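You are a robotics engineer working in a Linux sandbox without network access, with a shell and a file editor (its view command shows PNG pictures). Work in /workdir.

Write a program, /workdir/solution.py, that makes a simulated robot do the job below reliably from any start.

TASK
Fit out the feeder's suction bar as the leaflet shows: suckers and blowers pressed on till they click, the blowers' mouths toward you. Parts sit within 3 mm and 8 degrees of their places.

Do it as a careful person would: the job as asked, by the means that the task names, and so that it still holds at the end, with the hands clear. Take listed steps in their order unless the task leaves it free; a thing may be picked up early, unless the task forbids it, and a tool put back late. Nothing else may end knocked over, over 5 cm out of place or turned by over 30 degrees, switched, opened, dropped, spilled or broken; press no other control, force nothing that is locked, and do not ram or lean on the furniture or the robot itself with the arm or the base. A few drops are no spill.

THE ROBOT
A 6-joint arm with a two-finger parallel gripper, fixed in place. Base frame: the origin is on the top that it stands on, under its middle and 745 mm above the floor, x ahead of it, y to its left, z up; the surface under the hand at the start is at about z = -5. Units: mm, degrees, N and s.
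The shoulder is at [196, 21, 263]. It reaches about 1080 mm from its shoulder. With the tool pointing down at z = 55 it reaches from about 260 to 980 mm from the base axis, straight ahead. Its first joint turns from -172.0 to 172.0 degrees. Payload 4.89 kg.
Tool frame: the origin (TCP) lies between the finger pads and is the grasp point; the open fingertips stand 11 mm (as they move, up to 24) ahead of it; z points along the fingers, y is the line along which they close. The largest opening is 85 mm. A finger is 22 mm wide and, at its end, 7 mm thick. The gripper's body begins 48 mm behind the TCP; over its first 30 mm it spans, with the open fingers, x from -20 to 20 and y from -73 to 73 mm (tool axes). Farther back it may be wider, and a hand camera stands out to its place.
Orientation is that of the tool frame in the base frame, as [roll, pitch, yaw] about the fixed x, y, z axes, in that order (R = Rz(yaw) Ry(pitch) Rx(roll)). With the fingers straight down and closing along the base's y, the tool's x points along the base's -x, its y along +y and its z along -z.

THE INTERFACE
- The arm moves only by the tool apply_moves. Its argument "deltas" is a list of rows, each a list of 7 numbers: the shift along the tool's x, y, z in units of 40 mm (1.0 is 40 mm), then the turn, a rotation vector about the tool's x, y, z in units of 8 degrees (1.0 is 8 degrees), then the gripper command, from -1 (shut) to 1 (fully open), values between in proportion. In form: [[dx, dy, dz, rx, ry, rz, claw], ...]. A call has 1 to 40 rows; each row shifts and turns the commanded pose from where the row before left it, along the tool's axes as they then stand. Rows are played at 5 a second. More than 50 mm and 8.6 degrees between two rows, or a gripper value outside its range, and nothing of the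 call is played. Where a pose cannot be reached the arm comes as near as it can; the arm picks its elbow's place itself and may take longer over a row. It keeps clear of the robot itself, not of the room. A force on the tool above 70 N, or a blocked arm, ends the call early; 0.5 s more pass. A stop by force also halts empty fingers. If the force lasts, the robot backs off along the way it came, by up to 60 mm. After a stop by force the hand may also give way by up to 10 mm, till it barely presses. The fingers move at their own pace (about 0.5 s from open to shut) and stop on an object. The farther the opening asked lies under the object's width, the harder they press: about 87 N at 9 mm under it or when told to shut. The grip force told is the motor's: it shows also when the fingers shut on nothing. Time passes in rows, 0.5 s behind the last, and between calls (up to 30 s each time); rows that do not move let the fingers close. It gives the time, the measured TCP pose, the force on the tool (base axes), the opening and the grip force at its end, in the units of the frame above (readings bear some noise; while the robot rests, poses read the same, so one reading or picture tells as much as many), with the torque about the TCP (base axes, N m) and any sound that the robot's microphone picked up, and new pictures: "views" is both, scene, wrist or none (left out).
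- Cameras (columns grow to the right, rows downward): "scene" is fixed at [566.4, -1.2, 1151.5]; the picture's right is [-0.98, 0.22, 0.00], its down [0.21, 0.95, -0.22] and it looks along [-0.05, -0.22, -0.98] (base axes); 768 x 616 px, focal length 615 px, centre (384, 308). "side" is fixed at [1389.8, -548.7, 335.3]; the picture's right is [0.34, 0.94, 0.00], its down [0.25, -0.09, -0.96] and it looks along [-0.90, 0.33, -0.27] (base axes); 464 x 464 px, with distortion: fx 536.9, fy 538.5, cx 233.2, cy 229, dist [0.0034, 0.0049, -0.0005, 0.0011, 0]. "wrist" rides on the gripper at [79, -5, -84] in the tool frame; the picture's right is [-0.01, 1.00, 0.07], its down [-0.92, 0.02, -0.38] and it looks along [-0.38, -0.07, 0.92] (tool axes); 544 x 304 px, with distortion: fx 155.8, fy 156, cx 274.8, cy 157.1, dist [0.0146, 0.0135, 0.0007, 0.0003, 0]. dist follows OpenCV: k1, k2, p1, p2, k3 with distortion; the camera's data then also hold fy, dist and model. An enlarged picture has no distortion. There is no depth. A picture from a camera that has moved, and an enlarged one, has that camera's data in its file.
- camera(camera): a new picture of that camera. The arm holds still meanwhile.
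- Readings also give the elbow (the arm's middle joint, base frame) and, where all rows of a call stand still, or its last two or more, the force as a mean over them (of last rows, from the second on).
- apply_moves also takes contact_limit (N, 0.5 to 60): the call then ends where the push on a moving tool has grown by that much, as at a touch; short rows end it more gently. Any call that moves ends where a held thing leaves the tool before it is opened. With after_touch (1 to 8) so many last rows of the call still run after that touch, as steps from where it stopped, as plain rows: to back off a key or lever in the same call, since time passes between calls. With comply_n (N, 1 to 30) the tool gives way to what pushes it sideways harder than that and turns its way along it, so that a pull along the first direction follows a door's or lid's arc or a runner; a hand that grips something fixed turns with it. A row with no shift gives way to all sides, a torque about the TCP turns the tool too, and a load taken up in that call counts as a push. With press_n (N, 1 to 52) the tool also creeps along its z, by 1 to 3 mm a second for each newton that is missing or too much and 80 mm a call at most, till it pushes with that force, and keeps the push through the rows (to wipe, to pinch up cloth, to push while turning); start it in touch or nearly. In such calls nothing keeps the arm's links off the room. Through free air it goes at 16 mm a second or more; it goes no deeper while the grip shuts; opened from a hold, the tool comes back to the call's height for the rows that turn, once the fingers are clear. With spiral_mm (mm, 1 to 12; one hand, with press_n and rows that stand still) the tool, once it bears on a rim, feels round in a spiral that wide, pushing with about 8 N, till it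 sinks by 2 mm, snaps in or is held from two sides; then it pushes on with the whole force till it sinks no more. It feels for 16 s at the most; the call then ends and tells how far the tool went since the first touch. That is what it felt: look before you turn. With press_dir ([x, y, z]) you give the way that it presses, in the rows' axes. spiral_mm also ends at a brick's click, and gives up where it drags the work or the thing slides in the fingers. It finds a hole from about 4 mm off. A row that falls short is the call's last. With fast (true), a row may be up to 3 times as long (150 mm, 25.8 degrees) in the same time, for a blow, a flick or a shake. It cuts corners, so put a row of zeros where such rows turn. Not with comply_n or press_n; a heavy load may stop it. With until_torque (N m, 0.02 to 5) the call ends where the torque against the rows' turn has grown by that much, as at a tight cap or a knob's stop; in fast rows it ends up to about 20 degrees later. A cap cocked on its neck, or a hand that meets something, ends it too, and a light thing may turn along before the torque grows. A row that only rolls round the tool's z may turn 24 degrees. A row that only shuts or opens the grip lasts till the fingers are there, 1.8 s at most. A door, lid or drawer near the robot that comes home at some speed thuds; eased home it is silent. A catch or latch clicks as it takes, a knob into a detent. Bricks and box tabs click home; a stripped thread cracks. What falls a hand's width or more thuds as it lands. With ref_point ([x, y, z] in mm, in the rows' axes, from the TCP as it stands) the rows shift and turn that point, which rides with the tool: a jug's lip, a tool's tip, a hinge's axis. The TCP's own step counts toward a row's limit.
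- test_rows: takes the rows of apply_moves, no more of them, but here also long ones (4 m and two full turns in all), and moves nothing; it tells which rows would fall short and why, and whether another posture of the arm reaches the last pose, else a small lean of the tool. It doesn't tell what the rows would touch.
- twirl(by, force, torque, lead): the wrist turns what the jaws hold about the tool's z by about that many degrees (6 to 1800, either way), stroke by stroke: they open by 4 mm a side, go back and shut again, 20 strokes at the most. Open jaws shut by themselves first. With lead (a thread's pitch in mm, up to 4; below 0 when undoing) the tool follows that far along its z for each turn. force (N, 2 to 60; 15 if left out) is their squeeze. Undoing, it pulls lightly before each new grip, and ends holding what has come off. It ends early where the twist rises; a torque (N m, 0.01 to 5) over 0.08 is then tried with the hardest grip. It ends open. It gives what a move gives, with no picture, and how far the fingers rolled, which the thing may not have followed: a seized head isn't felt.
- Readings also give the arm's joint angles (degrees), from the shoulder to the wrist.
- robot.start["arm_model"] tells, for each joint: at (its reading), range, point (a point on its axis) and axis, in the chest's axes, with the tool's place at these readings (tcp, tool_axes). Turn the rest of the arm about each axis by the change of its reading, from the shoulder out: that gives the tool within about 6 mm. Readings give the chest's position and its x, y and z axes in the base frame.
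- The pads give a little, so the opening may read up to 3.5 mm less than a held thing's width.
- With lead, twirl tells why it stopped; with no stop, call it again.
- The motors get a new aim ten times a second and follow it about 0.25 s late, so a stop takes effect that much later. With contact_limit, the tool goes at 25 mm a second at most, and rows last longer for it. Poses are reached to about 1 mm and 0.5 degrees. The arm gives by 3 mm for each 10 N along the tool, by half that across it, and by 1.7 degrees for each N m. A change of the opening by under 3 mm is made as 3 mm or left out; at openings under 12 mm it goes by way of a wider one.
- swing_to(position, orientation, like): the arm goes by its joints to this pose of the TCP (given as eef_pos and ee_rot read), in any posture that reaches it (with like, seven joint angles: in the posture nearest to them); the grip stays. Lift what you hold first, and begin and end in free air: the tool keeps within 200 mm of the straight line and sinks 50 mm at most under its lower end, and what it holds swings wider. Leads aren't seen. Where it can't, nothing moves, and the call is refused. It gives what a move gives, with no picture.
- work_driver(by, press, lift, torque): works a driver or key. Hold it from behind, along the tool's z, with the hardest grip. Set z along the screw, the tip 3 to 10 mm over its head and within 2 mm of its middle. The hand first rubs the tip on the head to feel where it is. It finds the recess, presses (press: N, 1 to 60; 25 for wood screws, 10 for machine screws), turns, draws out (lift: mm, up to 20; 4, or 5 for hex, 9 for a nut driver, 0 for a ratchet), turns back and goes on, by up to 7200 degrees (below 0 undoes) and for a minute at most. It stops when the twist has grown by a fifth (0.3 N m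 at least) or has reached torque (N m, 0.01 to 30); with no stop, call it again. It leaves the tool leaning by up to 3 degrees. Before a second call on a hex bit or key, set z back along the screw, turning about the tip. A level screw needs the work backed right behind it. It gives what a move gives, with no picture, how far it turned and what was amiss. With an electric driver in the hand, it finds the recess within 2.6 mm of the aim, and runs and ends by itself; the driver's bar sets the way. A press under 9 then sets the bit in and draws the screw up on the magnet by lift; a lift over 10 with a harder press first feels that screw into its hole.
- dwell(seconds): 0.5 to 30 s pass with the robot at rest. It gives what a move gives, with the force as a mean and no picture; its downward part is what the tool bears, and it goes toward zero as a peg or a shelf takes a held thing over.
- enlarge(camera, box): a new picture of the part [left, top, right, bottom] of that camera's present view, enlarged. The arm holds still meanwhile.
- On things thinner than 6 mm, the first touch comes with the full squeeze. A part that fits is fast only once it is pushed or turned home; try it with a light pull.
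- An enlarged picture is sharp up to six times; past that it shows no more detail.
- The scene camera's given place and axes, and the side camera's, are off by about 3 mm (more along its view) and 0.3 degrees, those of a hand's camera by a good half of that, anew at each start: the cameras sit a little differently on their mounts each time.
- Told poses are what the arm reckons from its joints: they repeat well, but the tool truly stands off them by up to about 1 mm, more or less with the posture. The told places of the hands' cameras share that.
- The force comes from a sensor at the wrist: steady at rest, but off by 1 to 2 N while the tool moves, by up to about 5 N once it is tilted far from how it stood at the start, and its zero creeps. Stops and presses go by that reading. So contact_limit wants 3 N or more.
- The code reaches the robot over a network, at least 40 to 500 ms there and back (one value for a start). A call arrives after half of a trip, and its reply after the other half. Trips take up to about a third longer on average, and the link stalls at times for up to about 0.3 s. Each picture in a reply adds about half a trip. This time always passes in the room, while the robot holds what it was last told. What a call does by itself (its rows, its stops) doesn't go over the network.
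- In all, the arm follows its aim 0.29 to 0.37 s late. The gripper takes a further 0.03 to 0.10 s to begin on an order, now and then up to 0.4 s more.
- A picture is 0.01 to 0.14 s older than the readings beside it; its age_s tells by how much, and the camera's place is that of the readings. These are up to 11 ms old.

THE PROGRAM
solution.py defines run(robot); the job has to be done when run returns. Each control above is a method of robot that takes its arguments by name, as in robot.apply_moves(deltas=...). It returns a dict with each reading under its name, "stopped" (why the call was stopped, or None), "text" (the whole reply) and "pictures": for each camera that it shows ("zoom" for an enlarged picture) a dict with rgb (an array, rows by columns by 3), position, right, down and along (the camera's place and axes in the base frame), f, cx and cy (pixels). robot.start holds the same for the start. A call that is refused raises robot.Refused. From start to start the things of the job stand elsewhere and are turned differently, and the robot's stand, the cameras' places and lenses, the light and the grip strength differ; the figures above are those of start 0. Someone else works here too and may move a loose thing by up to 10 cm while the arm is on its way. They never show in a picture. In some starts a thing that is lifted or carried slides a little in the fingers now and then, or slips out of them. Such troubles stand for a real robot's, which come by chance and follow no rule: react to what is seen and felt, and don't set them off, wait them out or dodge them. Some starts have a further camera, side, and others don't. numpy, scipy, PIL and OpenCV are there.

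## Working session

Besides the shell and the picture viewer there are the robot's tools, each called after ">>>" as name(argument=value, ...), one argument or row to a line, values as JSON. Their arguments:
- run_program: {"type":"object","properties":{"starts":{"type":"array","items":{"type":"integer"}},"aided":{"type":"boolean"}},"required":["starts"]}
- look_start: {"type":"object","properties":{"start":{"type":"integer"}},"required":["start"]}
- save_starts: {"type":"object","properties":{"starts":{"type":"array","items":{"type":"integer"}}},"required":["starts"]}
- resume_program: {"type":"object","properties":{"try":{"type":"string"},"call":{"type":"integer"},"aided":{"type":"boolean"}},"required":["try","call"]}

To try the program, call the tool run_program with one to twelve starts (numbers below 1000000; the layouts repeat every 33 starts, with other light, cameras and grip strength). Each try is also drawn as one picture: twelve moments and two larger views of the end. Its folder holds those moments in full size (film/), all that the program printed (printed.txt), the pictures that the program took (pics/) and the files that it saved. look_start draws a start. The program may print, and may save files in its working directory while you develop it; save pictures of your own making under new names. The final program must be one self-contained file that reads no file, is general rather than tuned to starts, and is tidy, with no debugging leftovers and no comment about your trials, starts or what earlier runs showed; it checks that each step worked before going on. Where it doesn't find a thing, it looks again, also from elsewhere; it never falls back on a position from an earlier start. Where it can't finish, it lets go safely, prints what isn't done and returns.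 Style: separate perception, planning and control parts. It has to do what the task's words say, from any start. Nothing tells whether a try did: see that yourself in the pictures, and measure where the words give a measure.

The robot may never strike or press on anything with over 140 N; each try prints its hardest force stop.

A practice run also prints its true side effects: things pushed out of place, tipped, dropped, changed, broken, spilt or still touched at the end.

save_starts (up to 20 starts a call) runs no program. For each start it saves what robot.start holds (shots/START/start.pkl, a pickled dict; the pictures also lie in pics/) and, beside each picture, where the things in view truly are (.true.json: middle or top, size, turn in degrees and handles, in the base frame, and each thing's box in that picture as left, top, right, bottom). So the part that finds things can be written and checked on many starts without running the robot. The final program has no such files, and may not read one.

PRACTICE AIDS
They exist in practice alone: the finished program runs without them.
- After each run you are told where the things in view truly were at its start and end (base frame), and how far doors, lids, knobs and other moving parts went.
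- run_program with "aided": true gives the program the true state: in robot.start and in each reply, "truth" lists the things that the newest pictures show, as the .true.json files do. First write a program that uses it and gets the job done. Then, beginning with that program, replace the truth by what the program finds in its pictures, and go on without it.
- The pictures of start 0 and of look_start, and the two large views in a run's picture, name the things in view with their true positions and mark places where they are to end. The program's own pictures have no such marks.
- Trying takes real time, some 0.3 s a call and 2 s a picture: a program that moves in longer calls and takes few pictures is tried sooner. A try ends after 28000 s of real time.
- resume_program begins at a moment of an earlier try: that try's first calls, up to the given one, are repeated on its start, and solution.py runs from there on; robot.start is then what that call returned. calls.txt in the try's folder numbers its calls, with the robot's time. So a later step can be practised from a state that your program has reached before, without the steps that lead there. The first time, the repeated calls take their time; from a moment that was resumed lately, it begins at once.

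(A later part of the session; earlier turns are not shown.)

```bash
cd /workdir; cat src/40_arm.py src/42_scout.py
```

```text
# ======================================================================================
# Control
# ======================================================================================

TRAVEL_OPENING = 30.0
SQUEEZE = 6.0            # the fingers are asked to shut this far under a part's width
LIGHT_TOUCH, FIRM_TOUCH, HELD_PRESS, HARDEST_PRESS = 5.0, 10.0, 19.0, 64.0
STIFFNESS = 6.0          # of the arm at its stiffest, in N/mm
BRIEF_GIVE = np.array([0.3, 0.3, 0.6])     # how far a move there and back has to go for each newton, by tool axis
HEIGHT_TOLERANCE, MOUTH_TOLERANCE = 1.6, 3.0


class Setback(Exception):
    """A step did not work out."""


class Arm:
    """Moves the hand and keeps the latest readings."""
    SHIFT_UNIT, TURN_UNIT, MOST_ROWS = 40.0, 8.0, 40

    def __init__(self, robot):
        self.robot = robot
        self.asked_opening = FULL_OPENING
        self.load = None
        self.clicks = 0
        self._read(robot.start)
        picture = robot.start["pictures"]["wrist"]
        camera = shift(picture["position"])
        camera[:3, :3] = View(picture).axes
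        self.world = World(Kinematics(robot.start), Hand(inverse(self.pose) @ camera))

    def _read(self, reply):
        self.pose = shift(reply["eef_pos"])
        self.pose[:3, :3] = Rotation.from_euler("xyz", reply["ee_rot"], degrees=True).as_matrix()
        self.position = self.pose[:3, 3]
        self.joints = np.array(reply["joint angles"], float)[Kinematics.MOVING]
        self.force = np.array(reply.get("mean force", reply["wrist_force"]), float)
        self.opening, self.grip_force, self.stopped = reply["opening"], reply["gripper_force"], reply["stopped"]
        sounds = [line for line in reply["text"].splitlines() if line.startswith("heard")]
        self.clicks += any(word in line for line in sounds for word in ("snap", "click"))
        NOW[0] = reply['t']  #DEV
        if sounds or (self.stopped and 'as much as' not in self.stopped): log('   !!', sounds, (self.stopped or '')[:90])  #DEV

    def follow(self, poses, rest=0, **options):
        """Go through these poses, then rest for some rows. Returns whether nothing stopped the arm."""
        rows = [np.r_[apply(inverse(a), b[:3, 3]) / self.SHIFT_UNIT, rotation_between(a, b) / self.TURN_UNIT]
                for a, b in zip([self.pose] + poses, poses)] + [np.zeros(6)] * rest
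        rows = np.c_[rows, np.full(len(rows), 2 * self.asked_opening / FULL_OPENING - 1)].tolist()
        for first in range(0, len(rows), self.MOST_ROWS):
            try:
                self._read(self.robot.apply_moves(deltas=rows[first:first + self.MOST_ROWS], **options))
            except self.robot.Refused as refusal:
                raise Setback(f"a move was refused: {refusal}") from refusal
            if self.stopped:
                return False
        return True

    def line(self, goal, step=20.0, **options):
        return self.follow(line_of_poses(self.pose, goal, step), **options)

    def nudge(self, way, step=20.0, **options):
        return self.line(shift(way) @ self.pose, step, **options)

    def withdraw(self):
        goal = self.pose @ shift(-Z * HOVER)
        if not self.line(goal, 12):
            self.line(goal, 5, contact_limit=FIRM_TOUCH)

    def distance_to(self, pose):
        return np.linalg.norm(pose[:3, 3] - self.position)

    def settle(self, goal):
        """Take out what the joints' friction leaves between the hand, or its load's foot, and a nearby goal."""
        point = self.load.part.foot if self.load else np.zeros(3)
        for _ in range(6):
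            miss = apply(goal, point) - apply(self.pose, point)
            if np.linalg.norm(miss) < 0.3 or not self.nudge(miss, contact_limit=LIGHT_TOUCH):
                return

    def push_down(self, zero, force, floor):
        """Push down step by step, yielding sideways, up to a click, a force or a level; then ease off.

        zero is what the force reads in free air.
        """
        clicks, push = self.clicks, np.zeros(3)
        for _ in range(15):
            if self.clicks > clicks or push[2] > force or self.position[2] < floor:
                break
            if not self.nudge(np.r_[push[:2] / STIFFNESS, -1.8], rest=2):
                break
            push = self.force - zero
        log('   pushed %.0f, %.1f over floor' % (push[2], self.position[2] - floor))  #DEV
        for _ in range(8):
            if self.force[2] - zero[2] < 3 or not self.nudge((self.force - zero) / STIFFNESS, 5, rest=2):
                break

    def press_home(self, force, lowest):
        """Touch what lies on the way to a lowest pose, and press it briefly, a little harder each time,
        up to a click or a force. Returns whether the thing bore that force.

        Under a steady push the arm would spring after a part that clicks and strike its stop.
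        A brief one is already easing off by then.
        """
        clicks = self.clicks
        for strength in np.arange(FIRM_TOUCH, force + 1, 3.0):
            if self.line(lowest, 1, contact_limit=LIGHT_TOUCH) or self.clicks > clicks:
                return False
            borne = not self.follow([self.pose @ shift(-self.pose[2, :3] * BRIEF_GIVE * strength), self.pose], rest=2)
            if borne or self.clicks > clicks:
                log('   jab %.0f' % strength)  #DEV
                return borne
        return True

    def travel(self, goal, opening=None):
        """Go to a pose by a way that is clear, an empty hand taking on some opening meanwhile."""
        if opening is not None:
            self.asked_opening = float(opening)
        held, span = (self.load.part, self.load.width) if self.load else (None, self.asked_opening)
        poses = route(self.world, self.pose, self.joints, goal, span, held)
        if poses is None:
            dump(self, goal=goal, span=span)  #DEV
            raise Setback("there is no clear way for the arm")
        passed = [self.pose] + poses
        if not self.follow(poses):
            reason = self.stopped
            if self.load is None or self.feels(self.load):
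                self.line(passed[max(np.argmin([self.distance_to(pose) for pose in passed]) - 2, 0)])
            raise Setback(reason)
        if self.distance_to(goal) > 5:
            raise Setback("the arm fell short of its goal")

    def rest(self):
        """Stand still for a moment; returns the mean force."""
        self.follow([], rest=3)
        return self.force

    def set_opening(self, opening):
        self.asked_opening = float(np.clip(opening, 0, FULL_OPENING))
        self.follow([], rest=3)

    def feels(self, load):
        """Whether the fingers press on something that can be this load. Rubber gives way to them."""
        return self.grip_force > 1.5 and (load.part.kind.soft or abs(self.opening - load.width) < 4)


class Cameras:
    """Takes pictures and applies the corrections found for the cameras' places."""

    def __init__(self, robot, arm):
        self.robot, self.arm, self.world = robot, arm, arm.world
        self.offsets = {"scene": np.zeros(3), "wrist": np.zeros(3)}
        self.bench_tints = {}

    def _view(self, camera, picture):
        blockers = Hand.blockers(self.arm.pose, self.arm.opening)
        if camera == "scene":
            blockers += self.world.kinematics.links(self.arm.joints)
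            blockers.append(Capsule(apply(self.arm.pose, -Z * 120), apply(self.arm.pose, self.world.hand.eye), 50))
        return View(picture, self.offsets[camera], blockers, self.bench_tints.get(camera))

    def _geometry(self, camera):
        """The camera as it stands now, without a new picture."""
        picture = dict(self.robot.start["pictures"][camera])
        if camera == "wrist":
            pose = self.arm.pose @ self.world.hand.camera_pose
            picture.update(zip(("right", "down", "along", "position"), pose[:3].T))
        return self._view(camera, picture)

    def look(self, camera):
        return self._view(camera, self.robot.camera(camera=camera)["pictures"][camera])

    def zoom(self, camera, point, radius):
        """An enlarged view that takes in a radius around a point, as far as the camera sees it."""
        view = self._geometry(camera)
        half = view.size * np.clip(radius * view.pixels_per_mm(point) / view.size.min(), 0.5 / 7, 0.5)
        middle = np.clip(view.project(point) + 0.5, half, view.size - half)
        reply = self.robot.enlarge(camera=camera, box=np.r_[middle - half, middle + half].tolist())
        TRUTH[:] = reply.get('truth') or []  #DEV
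        return self._view(camera, reply["pictures"]["zoom"])


class Scout:
    """Takes the cameras to where they see, and enters what they find in the world."""
    SURE_FROM_AFAR, SURE_FROM_NEAR, SURE_IN_HAND = 0.36, 0.23, 0.2     # the least merits of fits

    def __init__(self, arm, cameras):
        self.arm, self.cameras, self.world = arm, cameras, arm.world
        self.false_leads = []    # parts that a closer look did not bear out

    def survey(self):
        """Find the bar, the parts and whatever else stands on the bench."""
        arm, world = self.arm, self.world
        arm.asked_opening = TRAVEL_OPENING
        arm.nudge(Z * max(LOOKOUT_LEVEL - arm.position[2], 0), 30)
        world.bar = self._find_bar()
        views = {"scene": [], "wrist": []}
        for _ in self._tour([None] + lookouts(world, world.bar.pose, TRAVEL_OPENING)):
            for camera, taken in views.items():
                taken.append(self.cameras.look(camera))
        self.cameras.bench_tints = {camera: bench_tint(taken, world.bar) for camera, taken in views.items()}
        log('rss', rss())  #DEV
        self._draw_map(views)
        log('rss', rss())  #DEV
        self._measure_bar()
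        self._align_scene_camera(views["scene"])
        log('rss', rss())  #DEV
        self.take_stock(LEAFLET_ORDER)
        log('rss', rss())  #DEV
        self._draw_map(views)
        log('rss', rss())  #DEV

    def _tour(self, poses):
        """Go to each of some poses that can be reached; None stands for the present one."""
        for pose in poses:
            try:
                if pose is not None:
                    self.arm.travel(pose, TRAVEL_OPENING)
            except Setback:
                log('   tour: skipped a pose', pose[:3, 3], self.arm.position)  #DEV
                continue
            yield pose

    def _draw_map(self, views):
        world = self.world
        world.height_map = HeightMap(views["scene"] + views["wrist"], world.bar, world.loose, world.kinematics.root)

    def _find_bar(self):
        scene = self.cameras.look("scene")
        middle = scene.on_level(scene.centre, ROUGH_BENCH_LEVEL)
        for _ in self._tour([None] + lookouts(self.world, shift(middle) @ turn(Z * azimuth(middle)), TRAVEL_OPENING)):
            views = {camera: self.cameras.look(camera) for camera in ("scene", "wrist")}
            for camera, view in views.items():
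                rough = spot_bar(view, middle)
                bar, support = outline_bar(self.cameras.zoom(camera, rough.centre, 200), rough)
                log('bar', camera, bar.centre, 'scale %.3f support %.2f' % (bar.scale, support))  #DEV
                if support > 0.5:
                    return face_leaflet(views.values(), bar)
        raise Setback("the suction bar was not found")

    def _measure_bar(self):
        """Look at the bar from both sides and feel its height. That also calibrates the wrist camera."""
        world, bar = self.world, self.world.bar
        poses = [viewpoint(world, apply(bar.pose, (x, 0, 115)), azimuth(bar.pose[:3, 0]) + yaw, TRAVEL_OPENING)
                 for x, yaw in ((-80, 90), (80, 90), (80, -90), (-80, -90))]
        views = [self.cameras.zoom("wrist", bar.centre, 105) for _ in self._tour(p for p in poses if p is not None)]
        if len(views) < 2:
            raise Setback("the wrist camera cannot get near the bar")
        centre = np.median([outline_bar(view, bar)[0].centre for view in views], 0)
        world.bar, _, support = measure_bar(views, bar.moved(centre - bar.centre), level_is_known=False)
        log('bar seen', len(views), world.bar.centre, 'scale %.3f support %.2f' % (world.bar.scale, support))  #DEV
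        if support < 0.4:
            raise Setback("the suction bar does not look as expected")
        bar = world.bar.moved(Z * (self._feel_bar_level() - world.bar.centre[2]))
        world.bar, offset, _ = measure_bar(views, bar, level_is_known=True)
        self.cameras.offsets["wrist"] += offset
        log('bar felt', world.bar.centre, 'yaw %.1f scale %.3f support %.2f' % (azimuth(world.bar.pose[:3, 0]), world.bar.scale, _), offset)  #DEV

    def _feel_bar_level(self):
        arm = self.arm
        stroke = plan_press(self.world, self.world.bar.centre + Z * 12, 0, arm.pose)
        if stroke is None:
            raise Setback("the bar is out of reach")
        arm.travel(shift(Z * 35) @ stroke.poses[0], 0)
        touched = (arm.line(stroke.poses[0], 5, contact_limit=LIGHT_TOUCH)
                   and not arm.nudge(Z * -25, 1.5, contact_limit=LIGHT_TOUCH))
        level = fingertip_edge(arm.pose)[2]
        arm.nudge(Z * 60)
        if not touched:
            raise Setback("the bar was not felt where it was seen")
        return level

    def _align_scene_camera(self, views):
        """Shift the scene camera so that it sees the bar where the wrist camera does."""
        bar = self.world.bar
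        seen, support = max((outline_bar(view, bar) for view in views), key=lambda fit: fit[1])
        log('scene offset', bar.centre - seen.centre, 'support %.2f' % support)  #DEV
        if support > 0.4:
            self.cameras.offsets["scene"] += (bar.centre - seen.centre) @ views[0].axes
            for view in views:
                view.eye += bar.centre - seen.centre

    def take_stock(self, kinds):
        """Look for the missing parts of some kinds: from here, from several places high up, then from close by."""
        world, leads = self.world, []
        kinds = sorted(kinds, key=lambda kind: kind.colour == "steel")     # the least telling colour last
        for _ in self._tour([None] + lookouts(world, world.bar.pose, TRAVEL_OPENING)):
            for camera in ("scene", "wrist"):
                overview = Overview(self.cameras.look(camera), world.bar)
                for kind in filter(world.missing, kinds):
                    leads += [(self._follow_lead(camera, kind, spot, self.SURE_FROM_AFAR), kind, spot)
                              for spot in overview.sightings(kind, world.parts()) if world.missing(kind)]
                if not any(map(world.missing, kinds)):
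                    return
        for kind in kinds:
            for spot in likeliest_spots([(merit, spot) for merit, other, spot in leads if other is kind]):
                poses = close_viewpoints(world, spot, TRAVEL_OPENING, self.arm.pose) if world.is_vacant(spot) else ()
                for _ in self._tour(pose for pose in poses if world.missing(kind)):
                    self._follow_lead("wrist", kind, spot, self.SURE_FROM_NEAR)

    def _follow_lead(self, camera, kind, spot, least_merit):
        """Enter the part at a spot if it shows clearly enough. Returns how clearly it does."""
        world = self.world
        refuted = sum(other.kind is kind and other.distance(spot) < 15 for other in self.false_leads)
        part, merit = find_resting(self.cameras.zoom(camera, spot, 48), kind, spot, world.bar, world.parts())
        log('   lead', camera, kind.colour, spot[:2].round(), 'merit %.2f' % merit, err(part))  #DEV
        if merit > least_merit + 0.08 * refuted and world.is_vacant(part.middle):
            world.loose.append(part)
        return merit

    def forget(self, part):
        self.world.loose.remove(part)
        self.false_leads.append(part)

    def _views_of(self, point, radius, from_here=True):
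        """Close views of a point: first from where the hand is, then from two other sides."""
        others = close_viewpoints(self.world, point, TRAVEL_OPENING, self.arm.pose)
        for _ in self._tour(itertools.chain([None] * from_here, others)):
            yield self.cameras.zoom("wrist", point, radius)

    def look_again(self, part):
        """A loose part as the wrist camera shows it now. Its close neighbours are brought up to date too."""
        world = self.world
        for view in self._views_of(part.middle, 48):
            neighbours = [other for other in world.loose if other is not part and other.distance(part.middle) < 45]
            for old in neighbours + [part]:
                new, merit = find_resting(view, old.kind, old.middle, world.bar, world.parts(old))
                if merit > self.SURE_FROM_NEAR:
                    world.loose[world.loose.index(old)] = new
            if merit > self.SURE_FROM_NEAR:
                log('   hover', new.middle, 'moved', new.middle - part.middle, 'merit %.2f' % merit, err(new))  #DEV
                return new
        self.forget(part)
        raise Setback("it is not where it was seen")

    def look_at_load(self, seat=None):
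        """Measure how the load sits in the hand. Returns how far a seat appears from its known place."""
        arm, world = self.arm, self.world
        expected = arm.load.part.at(arm.pose @ arm.load.part.pose)
        view = self.cameras.zoom("wrist", expected.middle - Z * (20 if seat else 0), 55)
        part, merit = find_held(view, expected, arm.pose, arm.opening)
        log('   load', err(part))  #DEV
        if merit < self.SURE_IN_HAND:
            raise Setback("it does not show in the hand")
        arm.load = Load(part.at(inverse(arm.pose) @ part.pose), arm.load.width)
        return bar_offset(view, world.bar, seat, world.parts() + [part]) if seat else np.zeros(3)

    def inspect(self, kind, seat, from_here=True):
        """The part of some kind on a seat, or None."""
        world = self.world
        supposed = world.seated.setdefault((kind, seat), Part(kind, world.bar.home(kind, seat), world.bar.scale))
        for view in self._views_of(supposed.middle, 40, from_here):
            part, merit = find_seated(view, kind, seat, world.bar, world.parts(supposed))
            if merit > self.SURE_FROM_NEAR:
                world.seated[kind, seat] = part
                return part
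        del world.seated[kind, seat]
        return None
```

```bash
cd /workdir; cat src/44_job.py; cat dev/common.py
```

```text
class Fitter:
    """Does the handling, one checked step at a time."""
    MOST_STEPS, MOST_REPEATS = 50, 7     # for the two parts of one kind, and of one and the same setback
    SECURE_SHARE = 0.7                   # of its kind's engagement, at which a part stays on its seat
    DAB_PATTERN = np.vstack([circle((0, 0, 0), 1.3 * ring, max(6 * ring, 1))[:, :3] for ring in range(3)])

    def __init__(self, arm, scout):
        self.arm, self.scout, self.world = arm, scout, arm.world
        self.pressed = set()     # (kind, seat) of the parts that clicked or bore the hardest press
        self.misses = 0          # of the seat, with the present load

    def fit(self, kind):
        """Fit both parts of a kind. Each round does what the state of the work calls for."""
        setbacks = []
        for _ in range(self.MOST_STEPS):
            try:
                unfinished = [seat for seat in kind.seats if self.fault(kind, seat)]
                begun = [seat for seat in unfinished if (kind, seat) in self.world.seated]
                if self.arm.load:
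                    self._deliver(kind)
                elif begun:
                    self._finish(kind, begun[0])
                elif unfinished:
                    self._fetch(kind)
                else:
                    return
            except Setback as setback:
                print(f"{kind.name}: {setback}")
                setbacks.append(str(setback))
                if setbacks.count(str(setback)) == self.MOST_REPEATS:
                    break
        raise Setback(f"gave up on the {kind.name}s")

    def review(self, kind):
        """Look at the fitted parts of a kind from a new side, and put right what later work has disturbed."""
        for seat in kind.seats:
            part = self.scout.inspect(kind, seat, from_here=False)
            log('review', kind.colour, part and 'height %.1f angle %.1f' % self.world.bar.misfit(part, seat), err(part))  #DEV
            if part is None or self.world.bar.misfit(part, seat)[0] > HEIGHT_TOLERANCE:
                self.pressed.discard((kind, seat))
        self.fit(kind)

    def fault(self, kind, seat):
        """What is still to be done for a part, or None."""
        part = self.world.seated.get((kind, seat))
        if part is None:
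            return "put on"
        height, angle = self.world.bar.misfit(part, seat)
        is_pressed = (kind, seat) in self.pressed
        if abs(angle) > MOUTH_TOLERANCE * (2 if is_pressed else 1):
            return "turned"
        if (kind.clicks or height > HEIGHT_TOLERANCE) and not is_pressed:
            return "pressed home"
        return None

    def _fetch(self, kind):
        """Take up a part of this kind, or a neighbour that is in its way."""
        arm, world = self.arm, self.world
        if not any(part.kind is kind for part in world.loose):
            self.scout.take_stock([kind])
        grasp = None
        for _ in range(5):
            grasp = grasp or choose_grasp(world, kind, arm.pose)
            if grasp is None:
                dump(arm)  #DEV
                for part in [part for part in world.loose if part.kind is kind]:
                    self.scout.forget(part)
                raise Setback("none is in sight and within reach")
            log('fetch', grasp.part.kind.colour, grasp.part.middle, 'tilt %.0f' % grasp.part.tilt, desc(grasp.pose, world.bar), 'w %.0f' % grasp.width)  #DEV
            arm.travel(grasp.hover, grasp.opening)
            planned, grasp = grasp, grasp.moved_to(self.scout.look_again(grasp.part))
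            if grasp is None or grasp_cost(world, grasp) == np.inf:
                grasp = None
            elif is_near(planned.pose, grasp.pose, 8):
                return self._grasp(grasp)
        raise Setback("no grasp stayed valid")

    def _grasp(self, grasp):
        arm, world = self.arm, self.world
        lift = plan_lift(world, grasp)[1]
        if not is_near(arm.pose, grasp.hover, 12):
            arm.travel(grasp.hover, grasp.opening)
        arm.line(grasp.pose @ shift(-Z * (HOVER - 15)))
        if arm.line(grasp.pose, 4, contact_limit=LIGHT_TOUCH):
            arm.settle(grasp.pose)
        elif arm.distance_to(grasp.pose) < 3:
            log('   touched early by', arm.position - grasp.pose[:3, 3])  #DEV
            arm.nudge(Z)
        else:
            log('   touched early by', arm.position - grasp.pose[:3, 3])  #DEV
            arm.line(grasp.hover)
            raise Setback("the fingers met something on the way in")
        astray = apply(inverse(arm.pose), grasp.pose[:3, 3]) * (1, 0, 1)
        load = Load(grasp.load.part.moved(astray), grasp.width)
        arm.set_opening(grasp.width - SQUEEZE)
        log('   grip %.1f of %.1f, %.0f N' % (arm.opening, grasp.width, arm.grip_force), arm.force)  #DEV
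        if not arm.feels(load):
            arm.set_opening(grasp.opening)
            arm.withdraw()
            raise Setback("the fingers did not get hold of it")
        arm.load, self.misses = load, 0
        world.loose.remove(grasp.part)
        arm.follow(lift)

    def _deliver(self, kind):
        """Bring the load on a seat if it is due and can go there, or else set it down in the open."""
        arm, world = self.arm, self.world
        if not arm.feels(arm.load):
            return self._note_loss()
        due = arm.load.part.kind is kind and self.misses < 3
        self.misses += 1
        placement = (due and plan_seating(world, arm.load, arm.pose)[1]) or plan_set_down(world, arm.load, arm.pose)[1]
        if placement is None:
            raise Setback("there is no place for what the hand holds")
        log('deliver', placement.seat.x if placement.seat else 'BENCH', desc(placement.pose, world.bar), 'descent %.1f' % placement.descent)  #DEV
        arm.travel(shift(Z * placement.descent) @ placement.pose)
        if placement.seat:
            self._put_on(placement)
        else:
            self._set_down(placement)

    def _note_loss(self):
        """The load is gone. It may have fallen on its seat; otherwise it will be sought on the bench."""
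        arm, kind = self.arm, self.arm.load.part.kind
        arm.load = None
        print(f"a {kind.name} slipped out of the fingers")
        for seat in self.world.free_seats(kind):
            if np.linalg.norm((self.world.bar.home(kind, seat)[:3, 3] - fingertip_edge(arm.pose))[:2]) < 30:
                self.scout.inspect(kind, seat)
        self.scout.take_stock([kind])

    def _aim(self, placement):
        """The hand's goal for a placement, corrected by how the load and the seat appear together."""
        arm, world = self.arm, self.world
        target = placement.pose @ arm.load.part.pose
        for _ in range(3):
            offset = self.scout.look_at_load(placement.seat)
            previous, placement = placement, replace(placement, pose=target @ inverse(arm.load.part.pose))
            log('   aim: bar', offset @ world.bar.pose[:3, :3], 'hand', apply(inverse(previous.pose), placement.pose[:3, 3]), rotation_between(previous.pose, placement.pose))  #DEV
            if is_near(previous.pose, placement.pose, 2.5):
                return shift(offset) @ placement.pose
            if placement_cost(world, arm.load, placement) == np.inf:
                break
            arm.line(shift(Z * placement.descent) @ placement.pose)
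        raise Setback("it has shifted in the fingers")

    def _put_on(self, placement):
        arm, seat, kind = self.arm, placement.seat, self.arm.load.part.kind
        if kind.has_mouth:
            arm.set_opening(0)
        goal, clicks = self._aim(placement), arm.clicks
        meeting = shift(Z * (placement.descent - STAND_OFF)) @ goal
        depth = self._plug_in(meeting, goal) if kind.has_mouth else self._slip_on(meeting, goal)
        log('   depth %.1f' % depth, 'side', (arm.position - goal[:3, 3])[:2], 'F', arm.force, 'grip %.1f %.0f' % (arm.opening, arm.grip_force))  #DEV
        if depth < self.SECURE_SHARE * kind.engagement:
            arm.line(shift(Z * STAND_OFF) @ meeting, 8)
            raise Setback("it did not go on its seat")
        self._let_go(placement.opening)
        if arm.clicks > clicks:
            self.pressed.add((kind, seat))
        self._check(kind, seat)

    def _poise(self, meeting):
        """Bring the load to just over where it meets its seat. Returns whether it is still held."""
        over = shift(Z * 3) @ meeting
        if self.arm.line(over, 5, contact_limit=LIGHT_TOUCH):
            self.arm.settle(over)
        return self.arm.feels(self.arm.load)

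    def _slip_on(self, meeting, goal):
        """Lower the load over its stem, feeling round if it catches. Returns how far it went on."""
        arm = self.arm
        if self._poise(meeting):
            arm.line(goal, 2, contact_limit=FIRM_TOUCH)
        if arm.feels(arm.load) and -4 < meeting[2, 3] - arm.position[2] < self.SECURE_SHARE * arm.load.part.kind.engagement:
            log('   spiral at %.1f' % (meeting[2, 3] - arm.position[2]))  #DEV
            arm.follow([], rest=3, press_n=FIRM_TOUCH, press_dir=(-arm.pose[2, :3]).tolist(), spiral_mm=3)
        return meeting[2, 3] - arm.position[2]

    def _plug_in(self, meeting, goal):
        """Dab for the hole round where it was seen, and push the load's pin in. Returns how deep that went."""
        arm, wanted, rim = self.arm, self.arm.load.part.kind.engagement, []
        for aside in self.DAB_PATTERN:
            if not self._poise(shift(aside) @ meeting):
                break
            zero = arm.rest()
            arm.line(shift(aside) @ goal, 1.5, contact_limit=LIGHT_TOUCH)
            touch = meeting[2, 3] - arm.position[2]
            if not rim or touch > min(rim) + 1.2:
                arm.push_down(zero, HELD_PRESS + 4 * (self.misses - 1), meeting[2, 3] - wanted)
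            log('   dab', aside, 'touch %.1f now %.1f' % (touch, meeting[2, 3] - arm.position[2]), 'side', (apply(arm.pose, arm.load.part.foot) - apply(goal, arm.load.part.foot))[:2])  #DEV
            if meeting[2, 3] - arm.position[2] > self.SECURE_SHARE * wanted:
                with suppress(Setback):
                    self.scout.look_at_load()
                return self.world.bar.centre[2] - apply(arm.pose, arm.load.part.foot)[2]
            rim.append(touch)
            arm.nudge(Z * (meeting[2, 3] + 6 - arm.position[2]))
        return 0.0

    def _set_down(self, placement):
        arm = self.arm
        arm.line(placement.pose, 4, contact_limit=LIGHT_TOUCH)
        part = arm.load.part.at(arm.pose @ arm.load.part.pose)
        self._let_go(placement.opening)
        self.world.loose.append(part)
        self.scout.look_again(part)

    def _let_go(self, opening):
        self.arm.set_opening(opening)
        self.arm.load = None
        self.arm.withdraw()

    def _check(self, kind, seat):
        if self.scout.inspect(kind, seat) is None:
            self.pressed.discard((kind, seat))
            raise Setback("it does not show on its seat")
        log('   seated: height %.1f angle %.1f' % self.world.bar.misfit(self.world.seated[kind, seat], seat), err(self.world.seated[kind, seat]))  #DEV

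    def _finish(self, kind, seat):
        part, fault = self.world.seated[kind, seat], self.fault(kind, seat)
        if fault == "turned":
            self._twist(part, self.world.bar.misfit(part, seat)[1])
        elif self._press(part, seat):
            self.pressed.add((kind, seat))
        self._check(kind, seat)
        if self.fault(kind, seat) == fault:
            raise Setback(f"it is not yet fully {fault}")

    def _come_in(self, stroke, short):
        """Bring the hand to just short of a stroke's first pose."""
        if stroke is None:
            raise Setback("there is no room for the hand at its seat")
        self.arm.travel(stroke.poses[0] @ shift(-Z * HOVER), stroke.opening)
        goal = shift(Z * short) @ stroke.poses[0]
        if not self.arm.line(goal, 5, contact_limit=LIGHT_TOUCH):
            self.arm.withdraw()
            raise Setback("the fingers met something over its seat")
        self.arm.settle(goal)

    def _twist(self, part, angle):
        arm = self.arm
        stroke = plan_twist(self.world, part, angle, arm.pose)
        log('twist %.0f' % angle, stroke and desc(stroke.poses[0], self.world.bar))  #DEV
        self._come_in(stroke, 0)
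        arm.set_opening(part.width - SQUEEZE)
        arm.follow(stroke.poses[1:], contact_limit=2 * FIRM_TOUCH)
        log('   twisted, grip %.1f' % arm.opening, arm.force, arm.stopped)  #DEV
        self._let_go(stroke.opening)

    def _press(self, part, seat):
        """Press a part down with the fingertips.

        Returns whether it clicked, or bore the whole force and is as low as it should be.
        """
        arm, kind = self.arm, part.kind
        opening = 0 if kind.has_mouth else max(part.width - 11, 2 * kind.seats[0].radius + 3)
        stroke, clicks = plan_press(self.world, part.top, opening, arm.pose, part), arm.clicks
        log('press', stroke and desc(stroke.poses[0], self.world.bar))  #DEV
        self._come_in(stroke, 5)
        lowest = shift(-Z * (self.world.bar.misfit(part, seat)[0] + 7)) @ stroke.poses[0]
        borne = arm.press_home(HARDEST_PRESS if kind.clicks else 2 * FIRM_TOUCH, lowest)
        height, _ = self.world.bar.misfit(part.moved(fingertip_edge(arm.pose) - part.top), seat)
        log('   pressed: borne', borne, 'felt height %.1f' % height, 'side', (arm.pose - lowest)[:2, 3])  #DEV
        arm.nudge(Z * 6)
        arm.withdraw()
        return arm.clicks > clicks or (borne and height < HEIGHT_TOLERANCE)

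    def leave(self):
        """Put down whatever is still held, and take the hand away from the work."""
        arm, world = self.arm, self.world
        if arm.load:
            placement = plan_set_down(world, arm.load, arm.pose)[1]
            with suppress(Setback):
                if placement:
                    arm.travel(shift(Z * placement.descent) @ placement.pose)
            arm.nudge(Z * (world.bar.bench_level - arm.position[2]), 4, contact_limit=LIGHT_TOUCH)
            self._let_go(arm.load.width + 8)
        clear = viewpoint(world, arm.position * (1, 1, 0) + Z * max(arm.position[2], 250),
                          azimuth(arm.pose[:3, 1]) + 90, arm.asked_opening)
        if clear is not None:
            arm.travel(clear)


def run(robot):
    arm = Arm(robot)
    scout = Scout(arm, Cameras(robot, arm))
    fitter = Fitter(arm, scout)
    try:
        scout.survey()
        for kind in LEAFLET_ORDER:
            fitter.fit(kind)
        for kind in LEAFLET_ORDER:
            if kind.clicks:
                fitter.review(kind)
    except Setback as setback:
        print(f"stopping: {setback}")
    with suppress(Setback):
        fitter.leave()
    log('END clicks', arm.clicks, 'rss', rss())  #DEV
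    undone = [f"a {kind.name} is not {fitter.fault(kind, seat)}"
              for kind in LEAFLET_ORDER for seat in kind.seats if fitter.fault(kind, seat)]
    print("not done: " + "; ".join(undone) if undone else "the suction bar is fitted out")
import pickle, time, os
np.set_printoptions(precision=1,suppress=True,linewidth=190)
NOW=[0.0]; TRUTH=[]; _LOG=[]; _N=[0]; _CASES=[]
def log(*a):
    with open('log.txt','a') as f: print('%5.0f'%NOW[0],*a,file=f)
_print=print
def print(*a,**k):
    if 'file' not in k: log('PRINT',*a)
    _print(*a,**k)
def desc(pose,bar):
    return 'yaw %.0f lean %.0f'%(wrap(azimuth(pose[:3,1])+90-azimuth(bar.pose[:3,0])),np.degrees(np.arcsin(pose[2,0])))
def err(part):
    if not part: return ''
    c=apply(part.frame,(8,0,10)) if part.kind.has_mouth else part.middle
    ts=[t for t in TRUTH if t['name']==part.kind.name]
    if not ts: return ''
    t=min(ts,key=lambda t:np.linalg.norm(c-t['centre']))
    return 'ERR %s tilt %.0f/%s'%(c-t['centre'],part.tilt,t['tilt'])+(' yaw %.0f/%s'%(azimuth(part.pose[:3,0]),t['yaw']) if part.kind.has_mouth else '')
def note_fit(view,part,support,others):
    _N[0]+=1
    im=np.ascontiguousarray(view.rgb[:,:,::-1]).copy()
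    if part:
        for u,v in np.round(view.project(apply(part.frame,shown_contour(part,view,others)[:,:3]))).astype(int): im[v,u]=(0,255,0)
    cv2.putText(im,'%d %.2f'%(_N[0],support),(5,20),0,0.7,(0,255,255),2)
    cv2.imwrite('fit%03d.jpg'%_N[0],im)
    log('      fit%03d'%_N[0],part and part.kind.colour,'sup %.2f'%support,part and (bool(has_colour(view,part,others)),round(part.tilt)))
def _record(f):
    def g(view,*a):
        def enc(x):
            if isinstance(x,Part): return ('part',x.kind.name,x.pose,x.scale)
            if isinstance(x,Bar): return ('bar',x.pose,x.scale)
            if isinstance(x,Kind): return ('kind',x.name)
            if isinstance(x,Seat): return ('seat',x.x)
            if isinstance(x,list): return [enc(y) for y in x]
            return x
        v={k:getattr(view,k) for k in('size','axes','eye','focal','centre','dist','bench_tint')}; v['png']=cv2.imencode('.png',view.rgb)[1]
        v['boxes']=[(b.pose,b.half) for b in view.blockers if isinstance(b,Box)]; v['caps']=[(b.start,b.end,b.radius) for b in view.blockers if isinstance(b,Capsule)]
        with open('cases.pkl','ab') as h: pickle.dump((f.__name__,_N[0]+1,v,[enc(x) for x in a],list(TRUTH)),h)
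        return f(view,*a)
    return g
find_resting,find_held,find_seated,bar_offset=map(_record,(find_resting,find_held,find_seated,bar_offset))
def patch(robot):
    p=robot.start.setdefault('pictures',{})
    if 'wrist' not in p or 'scene' not in p:
        for c in('scene','wrist'):
            r=robot.camera(camera=c); p[c]=r['pictures'][c]
        if 'eef_pos' not in robot.start:
            r=robot.dwell(seconds=0.5)
            robot.start.update({k:v for k,v in r.items() if k!='pictures'})
_D=[0]
def dump(arm,**more):
    w=arm.world; _D[0]+=1
    if _D[0]>3: return
    P=lambda p:(p.kind.name,p.pose,p.scale)
    hm=w.height_map and (w.height_map.origin,w.height_map.heights,w.height_map.field.astype(np.float16))
    pickle.dump(dict(start={k:arm.robot.start[k] for k in('arm_model','chest position')},cam=w.hand.camera_pose,bar=w.bar and (w.bar.pose,w.bar.scale),hm=hm,loose=[P(p) for p in w.loose],seated=[(s.x,P(p)) for (k,s),p in w.seated.items()],pose=arm.pose,joints=arm.joints,load=arm.load and (P(arm.load.part),arm.load.width),**more),open('dump%d.pkl'%_D[0],'wb'))
def rss():
    import resource
    return resource.getrusage(resource.RUSAGE_SELF).ru_maxrss//1024, resource.getrlimit(resource.RLIMIT_AS), resource.getrlimit(resource.RLIMIT_CPU)
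```

```bash
cd /workdir; cat src/20_view.py src/22_findbar.py src/24_bench.py
```

```text
# ======================================================================================
# Perception
# ======================================================================================


class View:
    """One picture with its camera; offset corrects the camera's place, in its own axes."""

    def __init__(self, picture, offset=(0.0, 0.0, 0.0), blockers=(), bench_tint=None):
        self.rgb = np.asarray(picture["rgb"])
        self.size = np.array(self.rgb.shape[1::-1])
        self.axes = np.column_stack([picture["right"], picture["down"], picture["along"]])
        self.eye = np.asarray(picture["position"], float) + self.axes @ offset
        self.focal = np.array([picture["f"], picture.get("fy", picture["f"])], float)
        self.centre = np.array([picture["cx"], picture["cy"]]) - 0.5
        self.dist = picture.get("dist")
        self.blockers, self.bench_tint = list(blockers), bench_tint
        self._blurred = {}

    def project(self, points):
        local = (np.asarray(points, float) - self.eye) @ self.axes
        flat = np.clip(local[..., :2] / np.maximum(local[..., 2:], 1e-3), -50, 50)
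        if self.dist is not None:
            k1, k2, p1, p2, k3 = self.dist
            x, y = flat[..., 0], flat[..., 1]
            r2 = np.minimum(x * x + y * y, 1.3 * np.sum((self.size / 2 / self.focal) ** 2))
            gain = 1 + r2 * (k1 + r2 * (k2 + r2 * k3))
            flat = np.stack([x * gain + 2 * p1 * x * y + p2 * (r2 + 2 * x * x),
                             y * gain + 2 * p2 * x * y + p1 * (r2 + 2 * y * y)], -1)
        return flat * self.focal + self.centre

    def on_level(self, pixels, z):
        """Where the rays through these pixels meet the level plane at height z."""
        flat = (np.asarray(pixels, float) - self.centre) / self.focal
        if self.dist is not None:
            flat = cv2.undistortPoints(flat.reshape(-1, 1, 2), np.eye(3),
                                       np.asarray(self.dist, float)).reshape(flat.shape)
        rays = flat @ self.axes[:, :2].T + self.axes[:, 2]
        return self.eye + rays * (z - self.eye[2]) / np.minimum(rays[..., 2:], -1e-3)

    def pixels_per_mm(self, point):
        return self.focal[0] / max((point - self.eye) @ self.axes[:, 2], 1.0)

    def shows(self, points, others=()):
        """Whether points lie in the picture, hidden neither by the robot nor by some other things."""
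        pixels = self.project(points)
        shown = np.all((pixels > 2) & (pixels < self.size - 3), -1)
        for thing in (*self.blockers, *others):
            shown &= ~thing.hides(self.eye, points)
        return shown

    def trace(self, pose, contour):
        """Pixels and unit normals of a contour that stands at a pose, and how long each piece appears."""
        pixels = self.project(apply(pose, contour[:, :3]))
        along = self.project(apply(pose, contour[:, :3] + 0.1 * contour[:, 3:])) - pixels
        return pixels, unit(np.c_[-along[:, 1], along[:, 0]]), np.linalg.norm(along, axis=1)

    @cached_property
    def tone(self):
        """Logarithmic colours, in which an edge's contrast does not depend on the light."""
        return cv2.GaussianBlur(np.log(self.rgb.astype(np.float32) + 40), (0, 0), 0.8)

    @cached_property
    def tint(self):
        """Logarithmic colours less their brightness, which are much the same in light and shade."""
        colour = np.log(cv2.GaussianBlur(self.rgb.astype(np.float32), (0, 0), 1.5) + 5)
        return colour - colour.mean(2, keepdims=True)

    @cached_property
    def bench_likeness(self):
        """How much each pixel has the bench's tint, which may differ a little from picture to picture."""
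        some = self.tint[::4, ::4].reshape(-1, 3)
        alike = some[np.linalg.norm(some - self.bench_tint, axis=1) < 0.09]
        here = np.median(alike, 0) if len(alike) > 0.2 * len(some) else self.bench_tint
        return likeness(self.tint, here)

    @cached_property
    def bench_colour(self):
        return np.average(self.rgb.reshape(-1, 3), 0, self.bench_likeness.ravel() + 1e-3)

    @cached_property
    def colours(self):
        return colour_evidence(self, self.bench_colour)

    @cached_property
    def slope(self):
        xx, _, yy = gradient_tensor(self.tone)
        return np.sqrt(xx + yy)

    @cached_property
    def detail(self):
        """The tone without its gentle changes, such as shadows and sheen."""
        return self.tone - cv2.GaussianBlur(self.tone, (0, 0), 4)

    @cached_property
    def gradients(self):
        return gradient_tensor(self.detail)

    @cached_property
    def grain(self):
        """Typical gradient where there is no edge."""
        xx, _, yy = self.gradients
        return max(float(np.sqrt(np.median(xx + yy))), 0.003)

    @cached_property
    def edge_field(self):
        """Edge direction as cosine and sine of twice its angle, fading to zero on plain ground."""
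        xx, xy, yy = self.gradients
        return np.dstack([xx - yy, 2 * xy]) * (self.clearness / (xx + yy + 1e-9))[..., None]

    @cached_property
    def sharp_slope(self):
        xx, _, yy = self.gradients
        return np.minimum(np.sqrt(xx + yy), self.slope)

    @cached_property
    def clearness(self):
        return self.sharp_slope ** 2 / (self.sharp_slope ** 2 + (3 * self.grain) ** 2)

    def blurred_edges(self, pixels):
        pixels = max(round(pixels, 1), 0.5)
        if pixels not in self._blurred:
            self._blurred[pixels] = cv2.GaussianBlur(self.edge_field, (0, 0), pixels)
        return self._blurred[pixels]


def likeness(tints, tint):
    return 1 - ramp(np.linalg.norm(tints - np.float32(tint), axis=-1), 0.05, 0.10)


def gradient_tensor(image):
    gx, gy = (cv2.Scharr(image, cv2.CV_32F, *order, scale=1 / 32) for order in ((1, 0), (0, 1)))
    return (gx * gx).sum(2), (gx * gy).sum(2), (gy * gy).sum(2)


def doubled(normals):
    """Cosine and sine of twice the angle of some unit vectors."""
    return np.c_[normals[:, 0] ** 2 - normals[:, 1] ** 2, 2 * normals[:, 0] * normals[:, 1]]


def sample(image, pixels):
    """Bilinear values of an image at an array of pixels."""
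    flat = np.asarray(pixels, np.float32).reshape(-1, 2)
    rows = np.pad(flat, ((0, -len(flat) % 1024), (0, 0))).reshape(-1, 1024, 2)
    values = cv2.remap(image, rows, None, cv2.INTER_LINEAR, borderMode=cv2.BORDER_REPLICATE)
    return values.reshape(-1, *image.shape[2:])[:len(flat)].reshape(pixels.shape[:-1] + image.shape[2:])


def best_shift(view, pose, contour, shifts, blur):
    """The shift of a pose that lays its contour best on edges of the same direction, and its score."""
    _, normals, shares = view.trace(pose, contour)
    wanted = doubled(normals) * (shares / shares.sum())[:, None]
    field = view.blurred_edges(blur * view.pixels_per_mm(pose[:3, 3]))
    pixels = view.project(apply(pose, contour[:, :3]) + shifts[:, None])
    scores = (sample(field, pixels) * wanted).sum((1, 2))
    return shifts[scores.argmax()], scores.max()


def lattice(*axes):
    """All sums of steps along some directions, each given as (direction, reach, step)."""
    runs = [np.arange(-(reach // step), reach // step + 1)[:, None] * step * direction
            for direction, reach, step in axes]
    return np.array([sum(steps) for steps in itertools.product(*runs)])


def find_edges(view, pixels, normals, reach):
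    """Distance along each normal to the likeliest edge, and a weight for that edge's clearness."""
    count = int(np.ceil(reach)) + 2
    offsets = np.arange(-count, count + 1)
    across = pixels[:, None] + offsets[:, None] * normals[:, None]
    tones, field = sample(view.tone, across), sample(view.edge_field, across[:, 2:-2])
    slope = np.linalg.norm(tones[:, 2:] - tones[:, :-2], axis=2) / 2
    before, middle, after = slope[:, :-2], slope[:, 1:-1], slope[:, 2:]
    clear = np.linalg.norm(field, axis=2) * ramp((unit(field) * doubled(normals)[:, None]).sum(2), 0.4, 0.8)
    merit = clear * np.sqrt(middle) * np.exp(-(offsets[2:-2] / reach) ** 2)
    merit *= (middle >= before) & (middle > after)
    pick = np.arange(len(pixels)), merit.argmax(1)
    bend = np.maximum(2 * middle[pick] - before[pick] - after[pick], 1e-9)
    found = offsets[2:-2][pick[1]] + np.clip((after[pick] - before[pick]) / (2 * bend), -0.5, 0.5)
    return found, clear[pick] * (merit[pick] > 0)


def robust_step(misses, weights, parameters, spreads, usual_miss):
    """One Gauss-Newton step that plays down large misses and draws the parameters toward zero."""
    now, pull = misses(parameters), 0.3
    slopes = np.column_stack([(misses(parameters + 0.01 * step) - now) / 0.01 for step in np.diag(spreads)])
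    change = np.zeros(len(spreads))
    for _ in range(8):
        trusted = slopes.T * weights ** 2 / (1 + ((now + slopes @ change) / usual_miss) ** 2)
        change = -np.linalg.solve(trusted @ slopes + pull * np.eye(len(spreads)),
                                  trusted @ now + pull * parameters / spreads)
    return parameters + change * spreads


def share_found(found, normals, lengths):
    """The share of a contour that was found, less if its edges of some one direction were not."""
    facing = 1.01 + doubled(unit(normals)) @ circle((0, 0, 0), 1, 8)[:, :2].T
    least = min(np.average(found, weights=lengths * column) for column in facing.T)
    return (np.average(found, weights=lengths) + least) / 2


def fit_contours(views, contour_in, pose_in, spreads, reaches):
    """Fit parameters so that contours lie on the edges in some views.

    pose_in(parameters, view) places the model, contour_in(pose, view) gives what is visible of it.
    The parameters start at zero and are expected within their spreads. Edges are sought within
    each of the reaches in turn. Returns the parameters and the share of contour found on an edge.
    """
    spreads = np.asarray(spreads, float)
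    parameters, support = np.zeros(len(spreads)), 0.0
    for reach in reaches:
        matches = []
        for view in views:
            pose = pose_in(parameters, view)
            contour = contour_in(pose, view)
            if len(contour) >= 12:
                density = view.pixels_per_mm(apply(pose, contour[:, :3].mean(0)))
                pixels, normals, lengths = view.trace(pose, contour)
                found, weights = find_edges(view, pixels, normals, max(reach * density, 2.0))
                matches.append((view, contour[:, :3], pixels + found[:, None] * normals,
                                normals / density, weights, lengths))
        if not matches:
            return parameters, 0.0

        def misses(values):
            return np.concatenate([((view.project(apply(pose_in(values, view), points)) - goals) * across).sum(1)
                                   for view, points, goals, across, *_ in matches])

        normals, weights, lengths = (np.concatenate([match[k] for match in matches]) for k in (3, 4, 5))
        parameters = robust_step(misses, weights, parameters, spreads, max(reach / 4, 0.3 / density))
        support = share_found(weights * (np.abs(misses(parameters)) < max(0.35, 0.8 / density)), normals, lengths)
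    return parameters, support


def spot_bar(view, around):
    """The likeliest bright strip of the bar's size near a point, as a rough bar."""
    cell, reach = 3.0, 150
    run = np.arange(-reach, reach + 1) * cell
    grid = np.dstack([*np.meshgrid(run, run), np.zeros((len(run), len(run)))])
    brightness = view.tone.min(2)
    best = (-np.inf, None)
    for yaw in range(0, 180, 3):
        frame = shift((*around[:2], ROUGH_BENCH_LEVEL + BAR_HEIGHT * USUAL_SCALE)) @ turn(Z * yaw)
        flat = sample(brightness, view.project(apply(frame, grid)))
        strips, spots = cv2.blur(flat, (19, 3)), cv2.blur(flat, (3, 7))

        def at(image, x, y):
            return np.roll(image, (-round(y / cell), -round(x / cell)), (0, 1))

        sides = [np.minimum(at(strips, x, 10), at(strips, x, -10)) - np.maximum(at(strips, x, 27), at(strips, x, -27))
                 for x in (-114, -57, 0, 57, 114)]
        ends = [at(spots, 136 * end, 0) - at(spots, 157 * end, 0) for end in (1, -1)]
        contrast = np.mean(np.minimum(sides + ends, 0.5), 0)[50:-50, 50:-50]
        if contrast.max() > best[0]:
            place = grid[50:-50, 50:-50].reshape(-1, 3)[cv2.blur(contrast, (3, 3)).argmax()]
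            best = (contrast.max(), Bar(frame @ shift(place), USUAL_SCALE))
    return best[1]


def shown_bar_contour(frame, view, others=()):
    return Bar.contour()[view.shows(apply(frame, Bar.contour()[:, :3]), others)]


def outline_bar(view, bar):
    """Lay a rough bar on its edges in one view, at the height that it is taken to have."""
    shifts = lattice((X, 14, 2), (Y, 14, 2))
    trials = []
    for yaw, scale in itertools.product((-3, -1.5, 0, 1.5, 3), (0.92, 0.95, 0.98, 1.01, 1.04)):
        trial = Bar(bar.pose @ turn(Z * yaw), scale)
        offset, score = best_shift(view, trial.frame, Bar.contour(), shifts, 1.5)
        trials.append((score, Bar(shift(offset) @ trial.pose, scale)))
    bar = max(trials, key=lambda trial: trial[0])[1]

    def moved(values):
        return Bar(bar.pose @ shift((*values[:2], 0)) @ turn(Z * values[2]), bar.scale + values[3])

    values, support = fit_contours([view], shown_bar_contour, lambda values, _: moved(values).frame,
                                   (5, 5, 2, 0.03), (3, 1.5))
    return moved(values), support


def measure_bar(views, bar, level_is_known):
    """The bar's pose and size, the wrist camera's offset and the support, from several wrist views."""
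    def moved(values):
        return Bar(shift(values[:3]) @ bar.pose @ turn(Z * values[3]), bar.scale + values[4])

    values, support = fit_contours(views, shown_bar_contour,
                                   lambda values, view: shift(-view.axes @ values[5:]) @ moved(values).frame,
                                   (10, 10, 0.001 if level_is_known else 10, 2, 0.03, 2, 2, 2), (9, 5, 2.5, 1.2))
    return moved(values), values[5:], support


def bar_offset(view, bar, seat, others):
    """How far the bar appears from its measured place, judged by its edges near a seat."""
    def contour_in(frame, _):
        contour = shown_bar_contour(frame, view, others)
        return contour[np.abs(contour[:, 0] - seat.x) < 80]

    values, support = fit_contours([view], contour_in, lambda values, _: shift((*values, 0)) @ bar.frame,
                                   (1, 1), (3, 1.5, 0.8))
    return np.array([*values, 0.0]) * (support > 0.25)


def disc(radius):
    return cv2.getStructuringElement(cv2.MORPH_ELLIPSE, (2 * int(radius) + 1,) * 2)


def silhouette(view, point_sets):
    """Mask of the pixels that the hulls of some point sets cover."""
    mask = np.zeros(view.rgb.shape[:2], np.uint8)
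    for points in point_sets:
        cv2.fillConvexPoly(mask, cv2.convexHull(np.round(view.project(points)).astype(np.int32)), 1)
    return mask > 0


def pixels_round_bar(view, bar):
    """Rows and columns of pixels most of which show the bench."""
    nearby = apply(bar.pose, lattice((X, 380, 20), (Y, 160, 20)) - Z * BAR_HEIGHT)
    return tuple(np.round(view.project(nearby[view.shows(nearby)])).astype(int).T[::-1])


def bench_tint(views, bar):
    return np.median(np.vstack([view.tint[pixels_round_bar(view, bar)] for view in views]), 0)


def bare_bench(view, bar):
    """Mask of the bench: the even stretch of one colour that lies round the bar."""
    seeds = pixels_round_bar(view, bar)
    if len(seeds[0]) < 40:
        return np.zeros(view.rgb.shape[:2], bool)
    brightness = np.log(cv2.GaussianBlur(view.rgb.astype(np.float32), (0, 0), 1.5) + 5).mean(2)
    alike = ((np.linalg.norm(view.tint - np.median(view.tint[seeds], 0), axis=2) < 0.11)
             & (np.abs(brightness - np.median(brightness[seeds])) < 0.7))
    even = cv2.blur(view.slope ** 2, (3, 3)) < max(2.2 * np.median(view.slope[seeds]), 0.012) ** 2
    labels, count = ndimage.label(cv2.morphologyEx((alike & even).astype(np.uint8), cv2.MORPH_OPEN, disc(2)))
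    wanted = np.bincount(labels[seeds], minlength=count + 1) > 0.06 * len(seeds[0])
    return cv2.morphologyEx((wanted[labels] & (labels > 0)).astype(np.uint8), cv2.MORPH_CLOSE, disc(3)) > 0


def face_leaflet(views, bar):
    """The bar turned so that +y is the side on which the leaflet covers the bench."""
    def cover(trial, view, bare):
        spots = apply(trial.pose, lattice((X, 180, 20), (Y, 60, 20)) + (0, 290, -BAR_HEIGHT))
        return np.sum((0.7 - sample(np.float32(bare), view.project(spots))) * view.shows(spots, STAND))

    masks = [bare_bench(view, bar) for view in views]
    return max(bar, Bar(bar.pose @ turn(Z * 180), bar.scale),
               key=lambda trial: sum(cover(trial, view, bare) for view, bare in zip(views, masks)))


class HeightMap:
    """How high the other things on the bench may stand. A ray that ends on bare bench is free."""
    CELL, REACH, TALLEST = 10.0, 950.0, 330.0

    def __init__(self, views, bar, parts, root):
        run = np.arange(-self.REACH, self.REACH + 1, self.CELL)
        cells = np.dstack([*np.meshgrid(run, run, indexing="ij"), np.zeros((len(run), len(run)))])
        cells += (*bar.centre[:2], bar.bench_level + self.CELL / 2)
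        self.origin = cells[0, 0]
        known = [box.corners() for box in bar.boxes] + [part.points for part in parts]
        self.heights = self._carve(cells, views, [self._free_pixels(view, bar, known) for view in views])
        by_shoulder = np.linalg.norm((cells - root)[..., :2], axis=2) < 250
        self.heights[by_shoulder] = np.minimum(self.heights[by_shoulder], root[2] - 90)
        self.heights[STAND_PLATE.distance(cells * (1, 1, 0) + Z * STAND_PLATE.pose[2, 3]) < 25] = 0
        solid = np.arange(0, self.TALLEST + 120, self.CELL) < self.heights[..., None]
        outside, inside = ndimage.distance_transform_edt(~solid), ndimage.distance_transform_edt(solid)
        self.field = np.where(solid, 0.5 - inside, outside - 0.5) * self.CELL

    @staticmethod
    def _free_pixels(view, bar, known):
        free = cv2.dilate(bare_bench(view, bar).astype(np.uint8), disc(2))
        free |= cv2.dilate(silhouette(view, known).astype(np.uint8), disc(5)) & cv2.dilate(free, disc(16))
        free = cv2.morphologyEx(free, cv2.MORPH_CLOSE, disc(3))
        free[[0, -1]], free[:, [0, -1]] = 0, 0
        return free

    def _carve(self, cells, views, masks):
        levels = np.arange(0, self.TALLEST, self.CELL)

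        def votes(images):
            return np.array([sum(sample(image, view.project(cells + Z * level)) for view, image in zip(views, images))
                             for level in levels])

        free = votes(masks) > 0
        heights = np.where(free.any(0), free.argmax(0) * self.CELL, self.TALLEST)
        # What hides bare bench from several places is there, even if the bench shows beneath it.
        bare, hiding = np.uint8(heights == 0), []
        for view, mask in zip(views, masks):
            ground = view.on_level(np.dstack(np.meshgrid(*map(np.arange, view.size))), self.origin[2])
            hidden = sample(bare, (ground - self.origin)[..., 1::-1] / self.CELL) & (mask == 0)
            hidden[hidden > 0] = view.shows(ground[hidden > 0])
            hiding.append(cv2.morphologyEx(hidden, cv2.MORPH_OPEN, disc(3)))
        eyes = np.array([view.eye for view in views])
        shares = [1 / np.sum(np.linalg.norm(eyes - eye, axis=1) < 60) for eye in eyes]
        seen = (votes([np.float32(image * share) for image, share in zip(hiding, shares)]) > 2.1) & ~free
        seen = ndimage.binary_opening(seen, np.ones((2, 2, 2)))
        return np.maximum(heights, (seen * (levels + self.CELL)[:, None, None]).max(0))

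    def distance(self, points):
        return ndimage.map_coordinates(self.field, ((points - self.origin) / self.CELL).T, order=1, mode="nearest")
```

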